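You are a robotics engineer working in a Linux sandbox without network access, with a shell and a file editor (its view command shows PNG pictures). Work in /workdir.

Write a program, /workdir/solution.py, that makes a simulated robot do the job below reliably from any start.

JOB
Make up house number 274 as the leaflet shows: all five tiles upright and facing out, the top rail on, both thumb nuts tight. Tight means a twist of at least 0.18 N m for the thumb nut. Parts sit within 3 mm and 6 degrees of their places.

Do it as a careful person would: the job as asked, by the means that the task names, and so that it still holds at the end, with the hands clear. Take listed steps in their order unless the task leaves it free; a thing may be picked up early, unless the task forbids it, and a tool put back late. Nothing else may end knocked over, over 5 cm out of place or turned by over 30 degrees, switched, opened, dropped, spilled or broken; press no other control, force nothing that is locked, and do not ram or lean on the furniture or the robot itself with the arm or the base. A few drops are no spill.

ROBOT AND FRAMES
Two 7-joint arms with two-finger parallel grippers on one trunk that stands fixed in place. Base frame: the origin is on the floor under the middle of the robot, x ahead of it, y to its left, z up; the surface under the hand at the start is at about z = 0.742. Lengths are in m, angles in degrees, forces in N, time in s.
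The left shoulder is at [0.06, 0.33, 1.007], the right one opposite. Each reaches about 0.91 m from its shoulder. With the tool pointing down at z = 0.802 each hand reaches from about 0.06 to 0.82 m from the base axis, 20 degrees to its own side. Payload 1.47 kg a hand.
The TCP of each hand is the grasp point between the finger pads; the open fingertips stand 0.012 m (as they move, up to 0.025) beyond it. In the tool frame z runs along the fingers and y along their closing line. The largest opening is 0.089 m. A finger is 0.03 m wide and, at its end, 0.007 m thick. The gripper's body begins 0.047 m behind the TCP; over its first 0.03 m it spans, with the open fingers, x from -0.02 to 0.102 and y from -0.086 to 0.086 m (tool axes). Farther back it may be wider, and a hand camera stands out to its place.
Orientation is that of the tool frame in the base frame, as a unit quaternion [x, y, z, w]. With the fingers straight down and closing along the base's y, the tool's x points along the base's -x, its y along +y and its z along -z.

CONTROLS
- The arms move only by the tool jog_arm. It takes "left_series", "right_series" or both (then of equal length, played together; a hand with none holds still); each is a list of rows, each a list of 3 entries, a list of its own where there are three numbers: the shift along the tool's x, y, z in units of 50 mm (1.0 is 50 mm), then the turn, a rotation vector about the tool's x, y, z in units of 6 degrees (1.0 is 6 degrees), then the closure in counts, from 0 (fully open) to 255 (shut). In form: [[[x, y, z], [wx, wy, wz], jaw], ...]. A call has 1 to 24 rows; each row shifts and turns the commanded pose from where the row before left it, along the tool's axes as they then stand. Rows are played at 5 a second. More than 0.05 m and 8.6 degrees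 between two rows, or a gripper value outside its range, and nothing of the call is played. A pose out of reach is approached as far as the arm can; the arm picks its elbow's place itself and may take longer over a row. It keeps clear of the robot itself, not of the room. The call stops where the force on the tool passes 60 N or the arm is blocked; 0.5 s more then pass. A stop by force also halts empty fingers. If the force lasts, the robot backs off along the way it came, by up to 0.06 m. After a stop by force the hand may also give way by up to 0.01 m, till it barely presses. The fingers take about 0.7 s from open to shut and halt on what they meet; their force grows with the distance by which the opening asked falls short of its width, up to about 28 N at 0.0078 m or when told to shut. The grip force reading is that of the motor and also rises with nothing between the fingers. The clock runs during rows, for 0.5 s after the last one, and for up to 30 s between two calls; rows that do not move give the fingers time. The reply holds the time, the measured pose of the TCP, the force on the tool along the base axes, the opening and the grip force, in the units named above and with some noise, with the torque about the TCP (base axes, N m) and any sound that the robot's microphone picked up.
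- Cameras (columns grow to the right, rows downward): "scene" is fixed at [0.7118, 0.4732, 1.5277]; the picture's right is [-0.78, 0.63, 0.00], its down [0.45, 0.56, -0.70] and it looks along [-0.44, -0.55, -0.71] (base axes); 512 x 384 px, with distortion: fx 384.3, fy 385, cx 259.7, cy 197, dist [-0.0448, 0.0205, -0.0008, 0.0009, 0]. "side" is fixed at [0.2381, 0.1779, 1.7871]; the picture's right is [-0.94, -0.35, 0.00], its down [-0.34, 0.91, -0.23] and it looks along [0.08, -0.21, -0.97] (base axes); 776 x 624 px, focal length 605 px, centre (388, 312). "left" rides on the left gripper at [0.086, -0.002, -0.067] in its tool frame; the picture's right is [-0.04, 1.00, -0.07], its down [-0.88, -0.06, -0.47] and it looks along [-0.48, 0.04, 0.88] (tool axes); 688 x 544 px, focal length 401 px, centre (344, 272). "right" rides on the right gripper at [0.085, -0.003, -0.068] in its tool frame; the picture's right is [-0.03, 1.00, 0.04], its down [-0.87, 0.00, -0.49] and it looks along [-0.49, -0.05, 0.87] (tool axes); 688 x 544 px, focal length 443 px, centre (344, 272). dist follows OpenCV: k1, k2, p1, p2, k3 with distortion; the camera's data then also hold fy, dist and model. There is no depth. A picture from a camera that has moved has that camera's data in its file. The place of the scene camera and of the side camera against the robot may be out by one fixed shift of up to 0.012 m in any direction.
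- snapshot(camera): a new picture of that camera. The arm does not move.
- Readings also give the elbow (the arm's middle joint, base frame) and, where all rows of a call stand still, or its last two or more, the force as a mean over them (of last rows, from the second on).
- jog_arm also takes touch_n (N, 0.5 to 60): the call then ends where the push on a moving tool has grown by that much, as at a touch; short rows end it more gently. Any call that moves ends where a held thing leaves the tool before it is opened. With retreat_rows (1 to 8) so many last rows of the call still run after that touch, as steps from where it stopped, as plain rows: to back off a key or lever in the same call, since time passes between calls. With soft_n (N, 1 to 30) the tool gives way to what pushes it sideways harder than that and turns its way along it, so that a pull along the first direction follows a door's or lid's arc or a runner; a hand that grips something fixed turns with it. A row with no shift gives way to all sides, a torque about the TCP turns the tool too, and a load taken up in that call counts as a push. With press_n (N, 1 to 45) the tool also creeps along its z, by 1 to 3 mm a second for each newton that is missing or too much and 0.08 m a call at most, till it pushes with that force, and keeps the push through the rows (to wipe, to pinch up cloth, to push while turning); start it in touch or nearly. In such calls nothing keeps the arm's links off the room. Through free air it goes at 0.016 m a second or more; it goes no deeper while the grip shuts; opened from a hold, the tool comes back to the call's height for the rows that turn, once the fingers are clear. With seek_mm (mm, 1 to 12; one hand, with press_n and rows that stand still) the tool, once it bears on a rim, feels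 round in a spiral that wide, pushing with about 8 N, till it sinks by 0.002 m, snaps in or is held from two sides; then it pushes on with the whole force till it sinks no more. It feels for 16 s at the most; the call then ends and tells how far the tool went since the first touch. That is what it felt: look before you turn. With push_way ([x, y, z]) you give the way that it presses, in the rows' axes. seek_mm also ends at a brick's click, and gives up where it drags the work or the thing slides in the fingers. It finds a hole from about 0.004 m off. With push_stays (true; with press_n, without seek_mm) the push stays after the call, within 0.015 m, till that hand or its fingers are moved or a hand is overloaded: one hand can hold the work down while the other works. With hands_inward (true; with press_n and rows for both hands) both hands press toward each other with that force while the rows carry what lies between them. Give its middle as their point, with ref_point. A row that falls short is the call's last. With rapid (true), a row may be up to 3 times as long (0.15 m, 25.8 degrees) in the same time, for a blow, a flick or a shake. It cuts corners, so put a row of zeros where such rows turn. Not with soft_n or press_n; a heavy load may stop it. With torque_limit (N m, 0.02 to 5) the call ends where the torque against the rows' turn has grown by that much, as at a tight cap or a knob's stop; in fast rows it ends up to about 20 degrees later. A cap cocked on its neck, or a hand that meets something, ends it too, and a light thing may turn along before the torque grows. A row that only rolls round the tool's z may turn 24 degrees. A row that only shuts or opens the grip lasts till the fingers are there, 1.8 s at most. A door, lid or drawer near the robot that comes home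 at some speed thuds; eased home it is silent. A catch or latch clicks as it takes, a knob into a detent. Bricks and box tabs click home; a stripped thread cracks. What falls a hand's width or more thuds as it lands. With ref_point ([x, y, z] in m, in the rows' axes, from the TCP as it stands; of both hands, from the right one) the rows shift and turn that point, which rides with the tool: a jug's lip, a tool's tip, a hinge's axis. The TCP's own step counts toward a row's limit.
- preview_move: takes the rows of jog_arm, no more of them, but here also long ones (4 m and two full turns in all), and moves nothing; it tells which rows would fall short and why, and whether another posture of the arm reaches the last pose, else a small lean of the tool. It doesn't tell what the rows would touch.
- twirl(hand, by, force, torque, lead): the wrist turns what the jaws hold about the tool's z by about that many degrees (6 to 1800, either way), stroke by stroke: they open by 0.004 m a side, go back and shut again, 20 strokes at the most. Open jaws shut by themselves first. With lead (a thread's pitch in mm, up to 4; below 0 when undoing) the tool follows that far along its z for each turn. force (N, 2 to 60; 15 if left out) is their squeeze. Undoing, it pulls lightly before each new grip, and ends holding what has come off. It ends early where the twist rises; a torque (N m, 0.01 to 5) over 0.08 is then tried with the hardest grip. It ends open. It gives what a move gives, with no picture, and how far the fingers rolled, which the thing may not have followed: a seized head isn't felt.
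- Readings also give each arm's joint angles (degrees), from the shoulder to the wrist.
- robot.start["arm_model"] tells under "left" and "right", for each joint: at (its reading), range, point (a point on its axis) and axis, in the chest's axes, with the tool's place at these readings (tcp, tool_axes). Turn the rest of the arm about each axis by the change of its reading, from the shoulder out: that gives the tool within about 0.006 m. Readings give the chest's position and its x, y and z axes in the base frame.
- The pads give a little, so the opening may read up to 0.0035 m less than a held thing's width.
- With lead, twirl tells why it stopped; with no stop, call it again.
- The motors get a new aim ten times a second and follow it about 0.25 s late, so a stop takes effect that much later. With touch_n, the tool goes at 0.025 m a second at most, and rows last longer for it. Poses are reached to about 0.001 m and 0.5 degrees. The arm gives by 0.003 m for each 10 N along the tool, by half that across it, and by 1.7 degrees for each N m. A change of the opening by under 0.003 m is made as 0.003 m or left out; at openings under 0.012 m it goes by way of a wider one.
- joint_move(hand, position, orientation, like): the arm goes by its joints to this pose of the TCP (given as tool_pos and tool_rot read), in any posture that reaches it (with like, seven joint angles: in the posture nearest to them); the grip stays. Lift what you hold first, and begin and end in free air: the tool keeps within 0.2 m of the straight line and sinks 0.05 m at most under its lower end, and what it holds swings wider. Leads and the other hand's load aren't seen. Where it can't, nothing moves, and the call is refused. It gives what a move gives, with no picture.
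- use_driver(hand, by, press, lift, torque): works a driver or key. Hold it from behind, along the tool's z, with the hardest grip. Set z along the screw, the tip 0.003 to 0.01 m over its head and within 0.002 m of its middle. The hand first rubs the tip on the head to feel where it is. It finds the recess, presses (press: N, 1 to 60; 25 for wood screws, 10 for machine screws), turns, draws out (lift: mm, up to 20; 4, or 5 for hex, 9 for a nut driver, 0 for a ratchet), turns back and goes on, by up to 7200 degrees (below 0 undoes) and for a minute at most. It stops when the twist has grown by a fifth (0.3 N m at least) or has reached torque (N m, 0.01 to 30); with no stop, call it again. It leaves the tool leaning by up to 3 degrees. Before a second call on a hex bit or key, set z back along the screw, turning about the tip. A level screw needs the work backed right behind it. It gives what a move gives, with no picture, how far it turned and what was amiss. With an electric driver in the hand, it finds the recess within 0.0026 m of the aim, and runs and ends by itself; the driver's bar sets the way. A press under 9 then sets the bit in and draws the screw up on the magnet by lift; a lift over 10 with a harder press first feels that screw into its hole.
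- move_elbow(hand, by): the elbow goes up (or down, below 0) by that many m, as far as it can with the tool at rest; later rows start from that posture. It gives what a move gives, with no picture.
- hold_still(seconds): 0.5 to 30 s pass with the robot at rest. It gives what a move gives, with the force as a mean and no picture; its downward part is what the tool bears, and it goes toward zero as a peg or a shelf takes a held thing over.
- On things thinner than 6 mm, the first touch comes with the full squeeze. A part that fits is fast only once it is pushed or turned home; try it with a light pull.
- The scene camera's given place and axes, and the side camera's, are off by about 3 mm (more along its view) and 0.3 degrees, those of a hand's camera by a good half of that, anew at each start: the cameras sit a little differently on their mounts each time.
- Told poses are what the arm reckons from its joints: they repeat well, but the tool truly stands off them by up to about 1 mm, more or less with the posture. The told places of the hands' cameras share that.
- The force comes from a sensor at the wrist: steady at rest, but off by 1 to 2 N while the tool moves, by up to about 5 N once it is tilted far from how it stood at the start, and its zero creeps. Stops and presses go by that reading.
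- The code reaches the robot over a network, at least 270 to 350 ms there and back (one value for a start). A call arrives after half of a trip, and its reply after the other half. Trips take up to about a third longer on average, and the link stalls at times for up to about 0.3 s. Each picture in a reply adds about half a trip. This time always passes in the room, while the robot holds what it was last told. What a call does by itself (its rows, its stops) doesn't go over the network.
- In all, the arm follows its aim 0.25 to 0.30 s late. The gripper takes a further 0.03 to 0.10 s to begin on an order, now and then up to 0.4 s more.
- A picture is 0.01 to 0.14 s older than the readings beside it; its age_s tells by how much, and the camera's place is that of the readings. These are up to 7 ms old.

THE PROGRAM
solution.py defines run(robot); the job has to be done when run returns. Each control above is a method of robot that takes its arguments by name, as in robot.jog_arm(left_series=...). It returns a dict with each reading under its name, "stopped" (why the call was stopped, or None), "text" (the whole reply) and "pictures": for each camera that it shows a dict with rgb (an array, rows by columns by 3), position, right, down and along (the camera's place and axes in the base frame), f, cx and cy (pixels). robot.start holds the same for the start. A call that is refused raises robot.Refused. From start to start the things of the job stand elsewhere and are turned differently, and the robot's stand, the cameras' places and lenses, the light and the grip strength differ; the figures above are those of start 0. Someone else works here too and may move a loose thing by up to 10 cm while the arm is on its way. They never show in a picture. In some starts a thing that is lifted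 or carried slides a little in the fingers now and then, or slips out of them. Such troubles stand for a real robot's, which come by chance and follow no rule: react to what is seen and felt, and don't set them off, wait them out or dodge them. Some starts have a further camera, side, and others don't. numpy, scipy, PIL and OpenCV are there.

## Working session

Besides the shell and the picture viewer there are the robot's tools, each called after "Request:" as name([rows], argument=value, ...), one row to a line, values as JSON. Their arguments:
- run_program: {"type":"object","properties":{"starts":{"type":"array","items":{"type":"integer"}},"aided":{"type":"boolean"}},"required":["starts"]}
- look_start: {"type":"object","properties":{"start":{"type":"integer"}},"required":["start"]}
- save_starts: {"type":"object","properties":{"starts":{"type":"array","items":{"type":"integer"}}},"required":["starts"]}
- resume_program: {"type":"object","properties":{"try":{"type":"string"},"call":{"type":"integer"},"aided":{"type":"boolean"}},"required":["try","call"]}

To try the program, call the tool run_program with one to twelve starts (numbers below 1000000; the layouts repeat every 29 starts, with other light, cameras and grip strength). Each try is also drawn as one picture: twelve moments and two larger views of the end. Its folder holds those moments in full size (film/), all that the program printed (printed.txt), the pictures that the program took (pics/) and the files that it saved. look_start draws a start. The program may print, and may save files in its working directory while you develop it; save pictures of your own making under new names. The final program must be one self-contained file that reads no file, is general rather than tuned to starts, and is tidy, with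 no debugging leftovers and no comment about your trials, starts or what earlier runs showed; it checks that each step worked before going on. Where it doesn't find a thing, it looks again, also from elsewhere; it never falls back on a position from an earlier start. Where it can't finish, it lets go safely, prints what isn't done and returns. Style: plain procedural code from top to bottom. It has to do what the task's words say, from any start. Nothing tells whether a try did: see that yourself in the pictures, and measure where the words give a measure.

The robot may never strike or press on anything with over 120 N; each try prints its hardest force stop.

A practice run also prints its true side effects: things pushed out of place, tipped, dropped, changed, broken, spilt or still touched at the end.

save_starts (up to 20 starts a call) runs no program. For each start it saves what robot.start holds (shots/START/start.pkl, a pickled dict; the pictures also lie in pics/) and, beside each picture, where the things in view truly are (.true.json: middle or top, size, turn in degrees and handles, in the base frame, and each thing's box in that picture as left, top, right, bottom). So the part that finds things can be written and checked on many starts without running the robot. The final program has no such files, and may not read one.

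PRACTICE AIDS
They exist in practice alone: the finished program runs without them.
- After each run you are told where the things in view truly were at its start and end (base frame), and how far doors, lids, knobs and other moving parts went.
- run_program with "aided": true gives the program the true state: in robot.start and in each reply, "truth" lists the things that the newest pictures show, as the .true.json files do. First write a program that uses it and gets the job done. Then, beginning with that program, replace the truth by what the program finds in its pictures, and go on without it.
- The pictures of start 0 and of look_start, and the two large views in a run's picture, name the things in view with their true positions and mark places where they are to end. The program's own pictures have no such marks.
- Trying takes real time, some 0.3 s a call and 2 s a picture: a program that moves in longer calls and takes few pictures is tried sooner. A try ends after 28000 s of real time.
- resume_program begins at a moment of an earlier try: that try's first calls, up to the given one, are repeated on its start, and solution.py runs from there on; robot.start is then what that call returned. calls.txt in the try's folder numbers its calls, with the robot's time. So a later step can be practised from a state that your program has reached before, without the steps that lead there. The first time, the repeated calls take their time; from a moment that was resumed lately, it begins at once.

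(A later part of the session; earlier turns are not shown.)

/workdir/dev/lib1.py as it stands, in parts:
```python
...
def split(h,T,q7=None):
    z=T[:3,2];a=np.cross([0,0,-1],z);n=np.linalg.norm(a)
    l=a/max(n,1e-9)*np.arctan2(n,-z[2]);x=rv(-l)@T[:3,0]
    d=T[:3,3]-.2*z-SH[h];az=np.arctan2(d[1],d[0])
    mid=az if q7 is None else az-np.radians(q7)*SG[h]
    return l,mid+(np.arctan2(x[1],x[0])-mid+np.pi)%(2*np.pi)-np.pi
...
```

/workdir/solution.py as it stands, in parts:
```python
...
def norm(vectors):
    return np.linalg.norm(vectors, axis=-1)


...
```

Request:
run_program(starts=[1022,1023,1024,1025,1026,1027,1028,1029])

```text
start 1022: the program ran to its end; ended at 814 s after 345 calls; force stops 0; side effects: none; picture: runs/041_start1022/film.png
truly, at the start (base frame, m): sprig tile middle [0.438, 0.09, 0.798], turned 87.0 degrees; number two tile middle [0.438, -0.36, 0.798], turned 99.0 degrees; number seven tile middle [0.428, -0.282, 0.798], turned 97.0 degrees; number four tile middle [0.43, -0.066, 0.798], turned -92.0 degrees; sprig tile middle [0.441, 0.168, 0.798], turned -94.0 degrees; top rail middle [0.516, -0.144, 0.768], turned 95.0 degrees; thumb nut middle [0.365, 0.249, 0.755], turned -38.0 degrees; thumb nut middle [0.594, -0.38, 0.755], turned 129.0 degrees; number nine tile middle [0.434, 0.012, 0.798], turned -93.0 degrees; number one tile middle [0.418, -0.205, 0.798], turned -83.0 degrees; slotted holder middle [0.436, 0.051, 0.759], turned -93.0 degrees; slotted holder middle [0.433, -0.321, 0.759], turned -83.0 degrees; sign frame middle [0.605, -0.104, 0.82], turned -92.0 degrees; number five tile middle [0.448, -0.437, 0.798], turned -83.0 degrees
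truly, at the end (base frame, m): sprig tile middle [0.602, -0.224, 0.817], turned -92.0 degrees; number two tile middle [0.607, -0.043, 0.817], turned -92.0 degrees; number seven tile middle [0.605, -0.104, 0.817], turned -92.0 degrees; number four tile middle [0.603, -0.164, 0.817], turned -92.0 degrees; sprig tile middle [0.608, 0.018, 0.817], turned -92.0 degrees; top rail middle [0.605, -0.102, 0.876], turned 89.0 degrees; thumb nut middle [0.609, 0.059, 0.876], turned -4.0 degrees; thumb nut middle [0.6, -0.265, 0.876], turned -67.0 degrees; number five tile middle [0.447, -0.437, 0.798], turned -83.0 degrees; slotted holder middle [0.432, -0.321, 0.759], turned -83.0 degrees; corner piece middle [0.442, -0.666, 0.753], turned -105.0 degrees; number one tile middle [0.418, -0.205, 0.798], turned -83.0 degrees
Done: the five tiles and the rail are in place, and both nuts are tight.

start 1023: the program ran to its end; ended at 804 s after 354 calls; force stops 0; side effects: none; picture: runs/041_start1023/film.png
truly, at the start (base frame, m): sprig tile middle [0.34, 0.124, 0.792], turned 84.0 degrees; number two tile middle [0.347, 0.198, 0.792], turned 84.0 degrees; number seven tile middle [0.343, -0.206, 0.792], turned 97.0 degrees; number four tile middle [0.352, -0.28, 0.792], turned -82.0 degrees; sprig tile middle [0.325, -0.024, 0.792], turned -95.0 degrees; top rail middle [0.437, -0.173, 0.762], turned -90.0 degrees; thumb nut middle [0.468, 0.184, 0.75], turned 11.0 degrees; thumb nut middle [0.503, -0.41, 0.75], turned -164.0 degrees; number nine tile middle [0.333, 0.05, 0.792], turned -96.0 degrees; slotted holder middle [0.336, 0.087, 0.754], turned -96.0 degrees; number one tile middle [0.334, -0.132, 0.792], turned -83.0 degrees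; slotted holder middle [0.347, -0.243, 0.754], turned -83.0 degrees; number five tile middle [0.36, -0.354, 0.792], turned -83.0 degrees; sign frame middle [0.543, -0.132, 0.812], turned -91.0 degrees; leaflet middle [0.766, -0.008, 0.881], turned -103.0 degrees
truly, at the end (base frame, m): sprig tile middle [0.541, -0.248, 0.809], turned -91.0 degrees; number two tile middle [0.544, -0.073, 0.809], turned -91.0 degrees; number seven tile middle [0.544, -0.132, 0.809], turned -91.0 degrees; number four tile middle [0.542, -0.19, 0.809], turned -91.0 degrees; sprig tile middle [0.544, -0.016, 0.809], turned -91.0 degrees; top rail middle [0.542, -0.131, 0.866], turned -91.0 degrees; thumb nut middle [0.545, 0.024, 0.866], turned 153.0 degrees; thumb nut middle [0.541, -0.287, 0.866], turned -161.0 degrees; number five tile middle [0.36, -0.354, 0.792], turned -83.0 degrees; slotted holder middle [0.347, -0.243, 0.754], turned -83.0 degrees
truly, parts that move: door lever turns from 0 (shut) to 40 (open) degrees: -0 at the start, -0 to -0 on the way, -0 at the end
Done: the five tiles and the rail are in place, and both nuts are tight.

start 1024: the program ran to its end; ended at 930 s after 375 calls; force stops 0; side effects: none; picture: runs/041_start1024/film.png
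truly, at the start (base frame, m): sprig tile middle [0.316, 0.136, 0.781], turned -58.0 degrees; number two tile middle [0.352, 0.079, 0.781], turned 122.0 degrees; number seven tile middle [0.661, -0.285, 0.781], turned -49.0 degrees; number four tile middle [0.422, -0.035, 0.781], turned -58.0 degrees; sprig tile middle [0.616, -0.235, 0.781], turned -49.0 degrees; top rail middle [0.51, -0.03, 0.755], turned -48.0 degrees; thumb nut middle [0.563, 0.066, 0.744], turned 172.0 degrees; thumb nut middle [0.702, -0.129, 0.744], turned -159.0 degrees; number nine tile middle [0.387, 0.022, 0.781], turned -58.0 degrees; slotted holder middle [0.369, 0.05, 0.747], turned -58.0 degrees; number one tile middle [0.572, -0.184, 0.781], turned -49.0 degrees; sign frame middle [0.663, 0.04, 0.8], turned -49.0 degrees
truly, at the end (base frame, m): sprig tile middle [0.595, 0.121, 0.797], turned -49.0 degrees; number two tile middle [0.629, 0.081, 0.797], turned -49.0 degrees; number seven tile middle [0.663, 0.041, 0.797], turned -49.0 degrees; number four tile middle [0.697, 0.002, 0.797], turned -49.0 degrees; sprig tile middle [0.731, -0.037, 0.797], turned -49.0 degrees; top rail middle [0.663, 0.041, 0.848], turned -49.0 degrees; thumb nut middle [0.572, 0.146, 0.848], turned 164.0 degrees; thumb nut middle [0.754, -0.065, 0.848], turned -167.0 degrees; door lever middle [0.591, 0.787, 1.018], turned to -0.0 degrees (shut 0.0, open 40.0)
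truly, parts that move: door lever turns from 0 (shut) to 40 (open) degrees: -0 at the start, -0 to -0 on the way, -0 at the end
Done: the five tiles and the rail are in place, and both nuts are tight.

start 1025: the program ran to its end; ended at 1028 s after 451 calls; force stops 0; side effects: none; picture: runs/041_start1025/film.png
truly, at the start (base frame, m): sprig tile middle [0.518, 0.012, 0.779], turned -47.0 degrees; number two tile middle [0.373, 0.168, 0.779], turned -47.0 degrees; number seven tile middle [0.642, -0.108, 0.779], turned 123.0 degrees; number four tile middle [0.421, 0.116, 0.779], turned 133.0 degrees; sprig tile middle [0.68, -0.168, 0.779], turned 123.0 degrees; top rail middle [0.592, 0.062, 0.751], turned 134.0 degrees; thumb nut middle [0.504, 0.253, 0.739], turned -143.0 degrees; thumb nut middle [0.742, -0.308, 0.739], turned -24.0 degrees; number nine tile middle [0.47, 0.064, 0.779], turned -47.0 degrees; slotted holder middle [0.446, 0.09, 0.743], turned -47.0 degrees; number one tile middle [0.603, -0.048, 0.779], turned -57.0 degrees; slotted holder middle [0.661, -0.138, 0.743], turned -57.0 degrees; number five tile middle [0.719, -0.227, 0.779], turned -57.0 degrees
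truly, at the end (base frame, m): sprig tile middle [0.65, 0.158, 0.796], turned -50.0 degrees; number two tile middle [0.686, 0.116, 0.796], turned -50.0 degrees; number seven tile middle [0.722, 0.074, 0.796], turned -50.0 degrees; number four tile middle [0.758, 0.031, 0.796], turned -50.0 degrees; sprig tile middle [0.793, -0.01, 0.796], turned -50.0 degrees; top rail middle [0.722, 0.073, 0.85], turned 130.0 degrees; thumb nut middle [0.625, 0.186, 0.85], turned 27.0 degrees; thumb nut middle [0.817, -0.04, 0.85], turned -163.0 degrees
Done: the five tiles and the rail are in place, and both nuts are tight.

start 1026: the program ran to its end; ended at 867 s after 368 calls; force stops 0; side effects: none; picture: runs/041_start1026/film.png
truly, at the start (base frame, m): sprig tile middle [0.323, 0.02, 0.787], turned 91.0 degrees; number two tile middle [0.32, 0.23, 0.787], turned 91.0 degrees; number seven tile middle [0.278, -0.244, 0.787], turned 90.0 degrees; number four tile middle [0.279, -0.174, 0.787], turned 89.0 degrees; sprig tile middle [0.321, 0.16, 0.787], turned 91.0 degrees; top rail middle [0.383, -0.121, 0.76], turned 81.0 degrees; thumb nut middle [0.445, 0.225, 0.748], turned -28.0 degrees; thumb nut middle [0.423, -0.191, 0.748], turned 173.0 degrees; number nine tile middle [0.322, 0.09, 0.787], turned -89.0 degrees; slotted holder middle [0.322, 0.125, 0.752], turned -89.0 degrees; number one tile middle [0.279, -0.103, 0.787], turned -90.0 degrees; sign frame middle [0.513, -0.069, 0.807], turned -94.0 degrees; slotted holder middle [0.278, -0.209, 0.752], turned -90.0 degrees; number five tile middle [0.278, -0.314, 0.787], turned -90.0 degrees
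truly, at the end (base frame, m): sprig tile middle [0.519, 0.041, 0.804], turned -94.0 degrees; number two tile middle [0.516, -0.014, 0.804], turned -94.0 degrees; number seven tile middle [0.513, -0.069, 0.804], turned -94.0 degrees; number four tile middle [0.509, -0.123, 0.804], turned -94.0 degrees; sprig tile middle [0.506, -0.178, 0.804], turned -94.0 degrees; top rail middle [0.513, -0.069, 0.858], turned 86.0 degrees; thumb nut middle [0.522, 0.077, 0.858], turned -92.0 degrees; thumb nut middle [0.504, -0.214, 0.858], turned -51.0 degrees; number five tile middle [0.275, -0.314, 0.787], turned -91.0 degrees; corner piece middle [0.232, -0.639, 0.747], turned -168.0 degrees; star piece middle [0.44, -0.587, 0.748], turned -73.0 degrees; edge piece middle [0.338, -0.681, 0.748], turned -66.0 degrees
truly, parts that move: door lever turns from 0 (shut) to 40 (open) degrees: -0 at the start, -0 to -0 on the way, -0 at the end
Done: the five tiles and the rail are in place, and both nuts are tight.

start 1027: the program ran to its end; ended at 983 s after 414 calls; force stops 0; side effects: none; picture: runs/041_start1027/film.png
truly, at the start (base frame, m): sprig tile middle [0.381, 0.027, 0.792], turned -47.0 degrees; number two tile middle [0.429, -0.027, 0.792], turned -47.0 degrees; number seven tile middle [0.527, -0.133, 0.792], turned 134.0 degrees; number four tile middle [0.658, -0.33, 0.792], turned -54.0 degrees; sprig tile middle [0.616, -0.271, 0.792], turned 126.0 degrees; top rail middle [0.622, -0.037, 0.764], turned -52.0 degrees; thumb nut middle [0.419, -0.135, 0.752], turned -67.0 degrees; thumb nut middle [0.86, -0.346, 0.752], turned 100.0 degrees; number nine tile middle [0.478, -0.08, 0.792], turned -47.0 degrees; slotted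 holder middle [0.454, -0.053, 0.756], turned -47.0 degrees; number one tile middle [0.573, -0.213, 0.792], turned -54.0 degrees; sign frame middle [0.692, -0.035, 0.812], turned -49.0 degrees
truly, at the end (base frame, m): sprig tile middle [0.618, 0.051, 0.809], turned -49.0 degrees; number two tile middle [0.654, 0.008, 0.809], turned -49.0 degrees; number seven tile middle [0.692, -0.033, 0.809], turned -49.0 degrees; number four tile middle [0.729, -0.076, 0.809], turned -49.0 degrees; sprig tile middle [0.766, -0.118, 0.809], turned -49.0 degrees; top rail middle [0.691, -0.035, 0.865], turned -49.0 degrees; thumb nut middle [0.593, 0.079, 0.865], turned -135.0 degrees; thumb nut middle [0.791, -0.148, 0.865], turned -43.0 degrees; door lever middle [0.617, 0.712, 1.026], turned to -0.0 degrees (shut 0.0, open 40.0)
truly, parts that move: door lever turns from 0 (shut) to 40 (open) degrees: -0 at the start, -0 to -0 on the way, -0 at the end
Done: the five tiles and the rail are in place, and both nuts are tight.

start 1028: the program ran to its end; ended at 1084 s after 482 calls; force stops 0; side effects: none; picture: runs/041_start1028/film.png
truly, at the start (base frame, m): sprig tile middle [0.345, 0.225, 0.783], turned 143.0 degrees; number two tile middle [0.517, 0.098, 0.783], turned 143.0 degrees; number seven tile middle [0.402, 0.183, 0.783], turned -37.0 degrees; number four tile middle [0.655, -0.066, 0.783], turned -47.0 degrees; sprig tile middle [0.704, -0.118, 0.783], turned 133.0 degrees; top rail middle [0.697, 0.015, 0.755], turned 123.0 degrees; thumb nut middle [0.68, 0.127, 0.743], turned 80.0 degrees; thumb nut middle [0.778, 0.027, 0.743], turned -157.0 degrees; number nine tile middle [0.459, 0.14, 0.783], turned -37.0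 degrees; number one tile middle [0.607, -0.013, 0.783], turned -47.0 degrees; slotted holder middle [0.431, 0.162, 0.747], turned -37.0 degrees; slotted holder middle [0.68, -0.092, 0.747], turned -47.0 degrees; sign frame middle [0.709, 0.179, 0.803], turned -44.0 degrees; number five tile middle [0.753, -0.17, 0.783], turned -47.0 degrees; leaflet middle [0.806, 0.346, 0.879], turned -34.0 degrees
truly, at the end (base frame, m): sprig tile middle [0.629, 0.256, 0.8], turned -44.0 degrees; number two tile middle [0.669, 0.217, 0.8], turned -44.0 degrees; number seven tile middle [0.709, 0.178, 0.8], turned -44.0 degrees; number four tile middle [0.748, 0.139, 0.8], turned -44.0 degrees; sprig tile middle [0.788, 0.1, 0.8], turned -44.0 degrees; top rail middle [0.708, 0.178, 0.854], turned 136.0 degrees; thumb nut middle [0.603, 0.283, 0.854], turned -121.0 degrees; thumb nut middle [0.815, 0.075, 0.854], turned 93.0 degrees
Done: the five tiles and the rail are in place, and both nuts are tight.

start 1029: the program ran to its end; ended at 864 s after 357 calls; force stops 0; side effects: none; picture: runs/041_start1029/film.png
truly, at the start (base frame, m): sprig tile middle [0.292, -0.204, 0.775], turned 88.0 degrees; number two tile middle [0.288, -0.339, 0.775], turned 88.0 degrees; number seven tile middle [0.277, -0.539, 0.775], turned 79.0 degrees; number four tile middle [0.264, -0.606, 0.775], turned 79.0 degrees; sprig tile middle [0.294, -0.136, 0.775], turned 88.0 degrees; top rail middle [0.439, -0.347, 0.748], turned -104.0 degrees; thumb nut middle [0.348, -0.378, 0.737], turned -177.0 degrees; thumb nut middle [0.56, -0.599, 0.737], turned -179.0 degrees; number one tile middle [0.289, -0.473, 0.775], turned -101.0 degrees; slotted holder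 middle [0.27, -0.573, 0.741], turned -101.0 degrees; number nine tile middle [0.29, -0.271, 0.775], turned -92.0 degrees; sign frame middle [0.504, -0.408, 0.793], turned -95.0 degrees; number five tile middle [0.251, -0.672, 0.775], turned -101.0 degrees; leaflet middle [0.673, -0.287, 0.864], turned -95.0 degrees; slotted holder middle [0.291, -0.238, 0.741], turned -92.0 degrees
truly, at the end (base frame, m): sprig tile middle [0.496, -0.512, 0.791], turned -95.0 degrees; number two tile middle [0.509, -0.355, 0.791], turned -95.0 degrees; number seven tile middle [0.504, -0.408, 0.791], turned -95.0 degrees; number four tile middle [0.5, -0.46, 0.791], turned -95.0 degrees; sprig tile middle [0.513, -0.303, 0.791], turned -95.0 degrees; top rail middle [0.504, -0.407, 0.842], turned -95.0 degrees; thumb nut middle [0.516, -0.268, 0.842], turned -4.0 degrees; thumb nut middle [0.493, -0.548, 0.842], turned -20.0 degrees; number one tile middle [0.289, -0.473, 0.775], turned -101.0 degrees; slotted holder middle [0.27, -0.573, 0.741], turned -101.0 degrees; number five tile middle [0.251, -0.672, 0.775], turned -101.0 degrees; number nine tile middle [0.291, -0.271, 0.775], turned -92.0 degrees; sign frame middle [0.504, -0.408, 0.793], turned -95.0 degrees; slotted holder middle [0.292, -0.238, 0.741], turned -92.0 degrees
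truly, parts that move: door lever turns from 0 (shut) to 40 (open) degrees: -0 at the start, -0 to -0 on the way, -0 at the end; door turns from 0 (shut) to 100 (open) degrees: 0 at the start, 0 to 0 on the way, 0 at the end
Done: the five tiles and the rail are in place, and both nuts are tight.
```

```bash
cd /workdir; python3 - <<'E'
import numpy as np, cv2, glob, json
# sprig,2,7,4,sprig,rail,nut,nut (x y in mm), tile z, rail z, nut z, tile turn, rail turn
D={1013:"752 67 753 13 753 -41 754 -96 755 -150 753 -42 752 105 755 -187 800 853 853 -89 91",
1015:"510 -18 506 -78 502 -137 497 -197 493 -257 502 -137 511 22 491 -298 811 870 870 -94 -94",
1016:"584 82 589 28 594 -27 598 -82 604 -138 593 -28 581 120 607 -175 795 849 849 -85 -85",
1017:"660 -23 694 -65 726 -105 761 -147 794 -188 726 -106 638 4 816 -215 804 856 856 -51 129",
1018:"622 131 657 90 692 49 727 9 762 -32 692 48 598 158 786 -60 794 847 847 -49 -49",
1019:"686 102 686 45 688 -14 688 -72 688 -129 686 -13 686 140 688 -168 816 872 872 -90 -90",
1020:"550 -242 551 -300 552 -356 554 -414 555 -471 553 -356 548 -202 557 -511 814 871 871 -88 -89",
1021:"601 37 604 -20 607 -79 612 -137 614 -194 608 -78 599 76 616 -233 796 853 853 -87 -87",
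1022:"608 18 607 -43 605 -104 603 -164 602 -224 605 -102 609 59 600 -265 817 876 876 -92 89",
1023:"544 -16 544 -73 544 -132 542 -190 541 -248 542 -131 545 24 541 -287 809 866 866 -91 -91",
1024:"595 121 629 81 663 41 697 2 731 -37 663 41 572 146 754 -65 797 848 848 -49 -49",
1025:"650 158 686 116 722 74 758 31 793 -10 722 73 625 186 817 -40 796 850 850 -50 130",
1026:"519 41 516 -14 513 -69 509 -123 506 -178 513 -69 522 77 504 -214 804 858 858 -94 86",
1027:"618 51 654 8 692 -33 729 -76 766 -118 691 -35 593 79 791 -148 809 865 865 -49 -49",
1028:"629 256 669 217 709 178 748 139 788 100 708 178 603 283 815 75 800 854 854 -44 136",
1029:"513 -303 509 -355 504 -408 500 -460 496 -512 504 -407 516 -268 493 -548 791 842 842 -95 -95"}
ims=[]
for s,t in D.items():
    v=np.array(t.split(),float);p=v[:16].reshape(8,2);a,b=p[6],p[7];k=np.linalg.norm(b-a)/300
    want=(a+b)/2+np.outer([-112,-56,0,56,112,0],(b-a)/300);yaw=np.degrees(np.arctan2(*(b-a)[::-1]))
    print(s,'worst offset %.1f mm'%np.linalg.norm(p[:6]-want,axis=1).max(),'tile turn %.1f rail turn %.1f'%(v[19]-yaw,(v[20]-yaw+90)%180-90),'rail over tiles %.1f'%((v[17]-v[16])/k),'nut-rail',v[18]-v[17])
    f=sorted(glob.glob(f'runs/04[01]_start{s}/pics/*t.png'),key=lambda f:int(f.split('/')[-1].split('_')[0]))[-3]
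    fs=sorted(glob.glob(f'runs/04[01]_start{s}/film/*.png'));ims.append(fs)
print(ims[0])
E
cmp solution.py dev/solution_040.py && echo same
```

```text
1013 worst offset 1.1 mm tile turn 0.4 rail turn 0.4 rail over tiles 54.4 nut-rail 0.0
1015 worst offset 1.6 mm tile turn -0.4 rail turn -0.4 rail over tiles 55.2 nut-rail 0.0
1016 worst offset 1.1 mm tile turn -0.0 rail turn -0.0 rail over tiles 54.7 nut-rail 0.0
1017 worst offset 1.1 mm tile turn -0.1 rail turn -0.1 rail over tiles 55.3 nut-rail 0.0
1018 worst offset 1.0 mm tile turn 0.2 rail turn 0.2 rail over tiles 55.2 nut-rail 0.0
1019 worst offset 1.6 mm tile turn -0.4 rail turn -0.4 rail over tiles 54.5 nut-rail 0.0
1020 worst offset 1.2 mm tile turn 0.3 rail turn -0.7 rail over tiles 55.3 nut-rail 0.0
1021 worst offset 1.6 mm tile turn -0.1 rail turn -0.1 rail over tiles 55.3 nut-rail 0.0
1022 worst offset 1.1 mm tile turn -0.4 rail turn 0.6 rail over tiles 54.6 nut-rail 0.0
1023 worst offset 1.1 mm tile turn -0.3 rail turn -0.3 rail over tiles 55.0 nut-rail 0.0
1024 worst offset 1.7 mm tile turn 0.2 rail turn 0.2 rail over tiles 54.9 nut-rail 0.0
1025 worst offset 1.4 mm tile turn -0.3 rail turn -0.3 rail over tiles 54.6 nut-rail 0.0
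1026 worst offset 1.1 mm tile turn -0.5 rail turn -0.5 rail over tiles 55.6 nut-rail 0.0
1027 worst offset 1.5 mm tile turn -0.1 rail turn -0.1 rail over tiles 55.8 nut-rail 0.0
1028 worst offset 1.4 mm tile turn 0.5 rail turn 0.5 rail over tiles 54.5 nut-rail 0.0
1029 worst offset 1.1 mm tile turn -0.3 rail turn -0.3 rail over tiles 54.5 nut-rail 0.0
['runs/040_start1013/film/00_0s.png', 'runs/040_start1013/film/01_29s.png', 'runs/040_start1013/film/02_102s.png', 'runs/040_start1013/film/03_131s.png', 'runs/040_start1013/film/04_191s.png', 'runs/040_start1013/film/05_247s.png', 'runs/040_start1013/film/06_348s.png', 'runs/040_start1013/film/07_431s.png', 'runs/040_start1013/film/08_610s.png', 'runs/040_start1013/film/09_758s.png', 'runs/040_start1013/film/10_993s.png', 'runs/040_start1013/film/11_1064s.png']
same
```

```bash
cd /workdir && mkdir -p pics && python3 - <<'E'
import cv2,glob,numpy as np
ims=[]
for d in sorted(glob.glob('runs/04[01]_start*')):
    f=sorted(glob.glob(d+'/pics/*t.png'),key=lambda f:int(f.split('/')[-1].split('_')[0]))[-1]
    im=cv2.resize(cv2.imread(f),(400,316),interpolation=cv2.INTER_AREA);im=(255*(im/255.)**.75).astype(np.uint8)
    cv2.putText(im,d[-4:],(5,20),0,.7,(0,255,255),2);ims.append(im)
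cv2.imwrite('pics/final_ends.png',np.vstack([np.hstack(ims[i:i+4]) for i in range(0,16,4)]))
E
```

```text
(no output)
```

View /workdir/pics/final_ends.png

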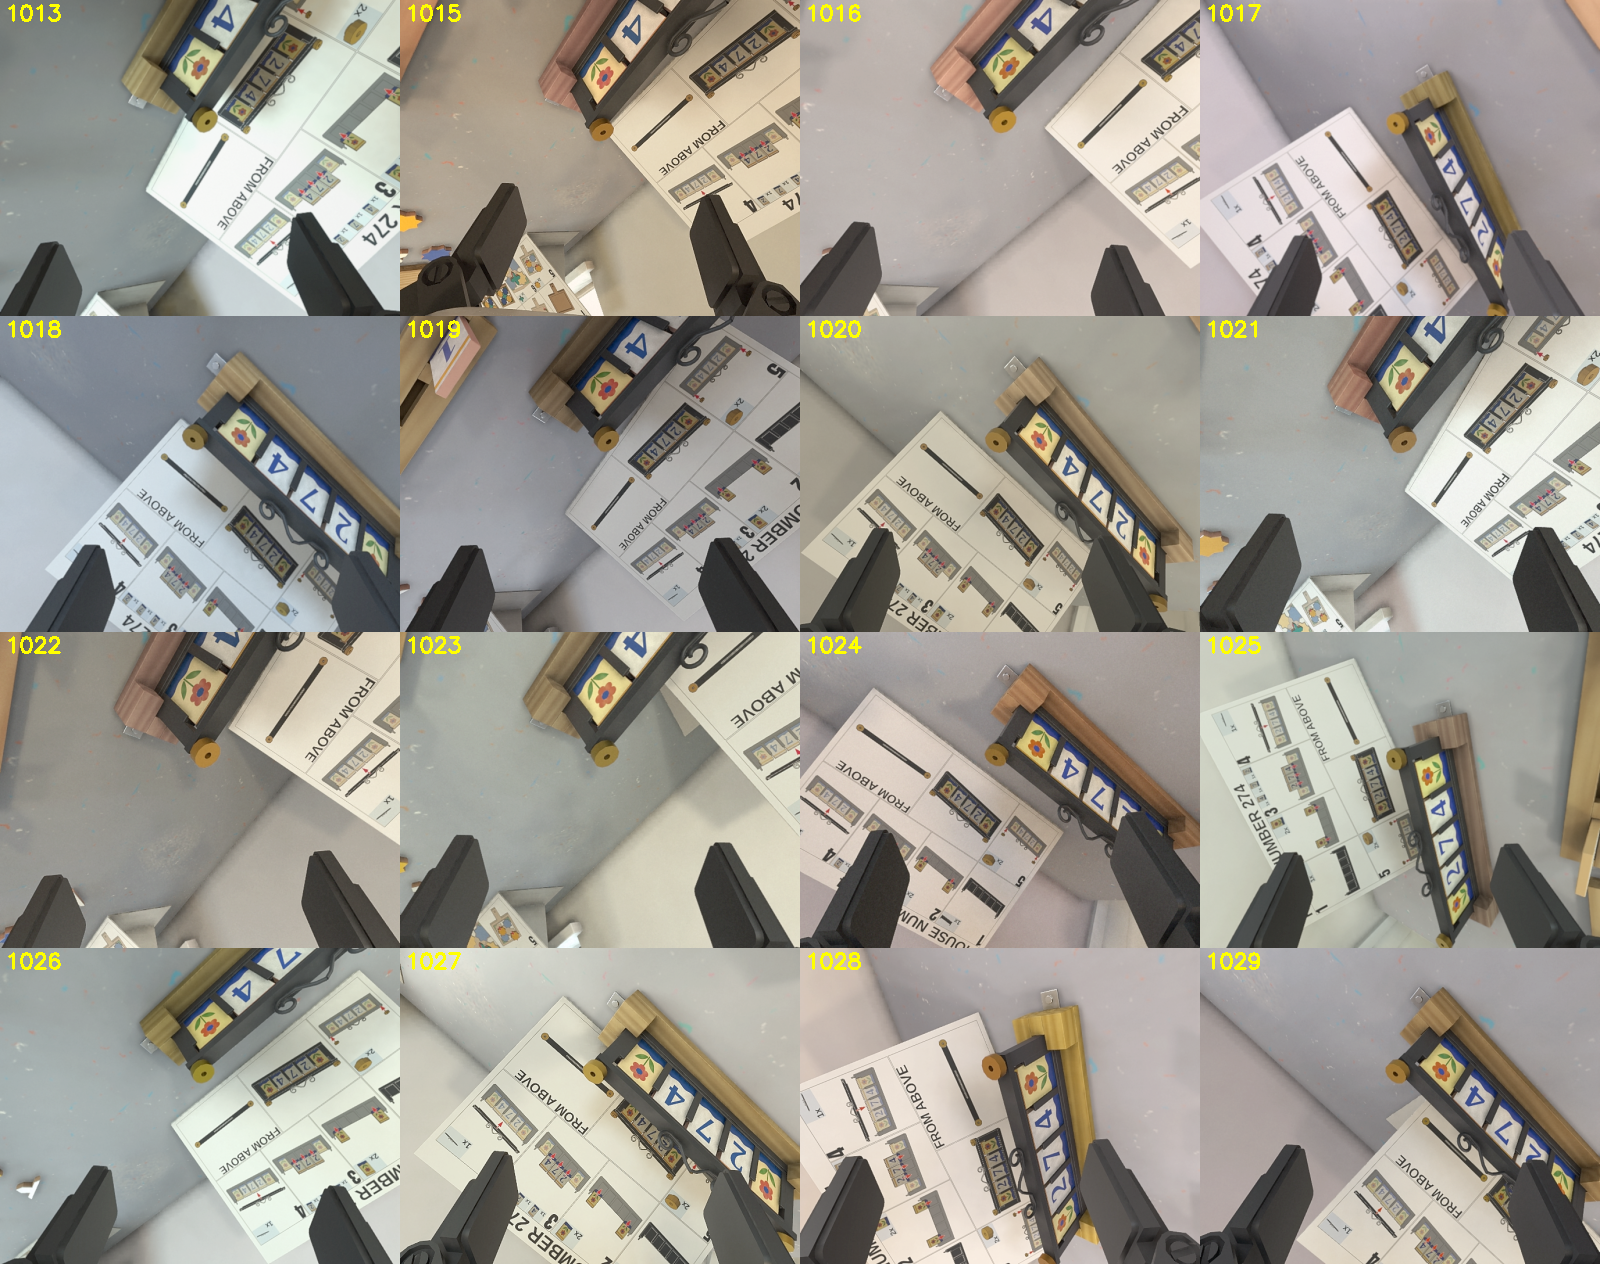

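```bash
cd /workdir && cmp solution.py runs/041_start1029/solution.py && cmp solution.py runs/040_start1013/solution.py && echo "solution.py is the file that was tested"; cat runs/04[01]_start*/printed.txt | sort | uniq -c
```

```text
solution.py is the file that was tested
     16 Done: the five tiles and the rail are in place, and both nuts are tight.
```

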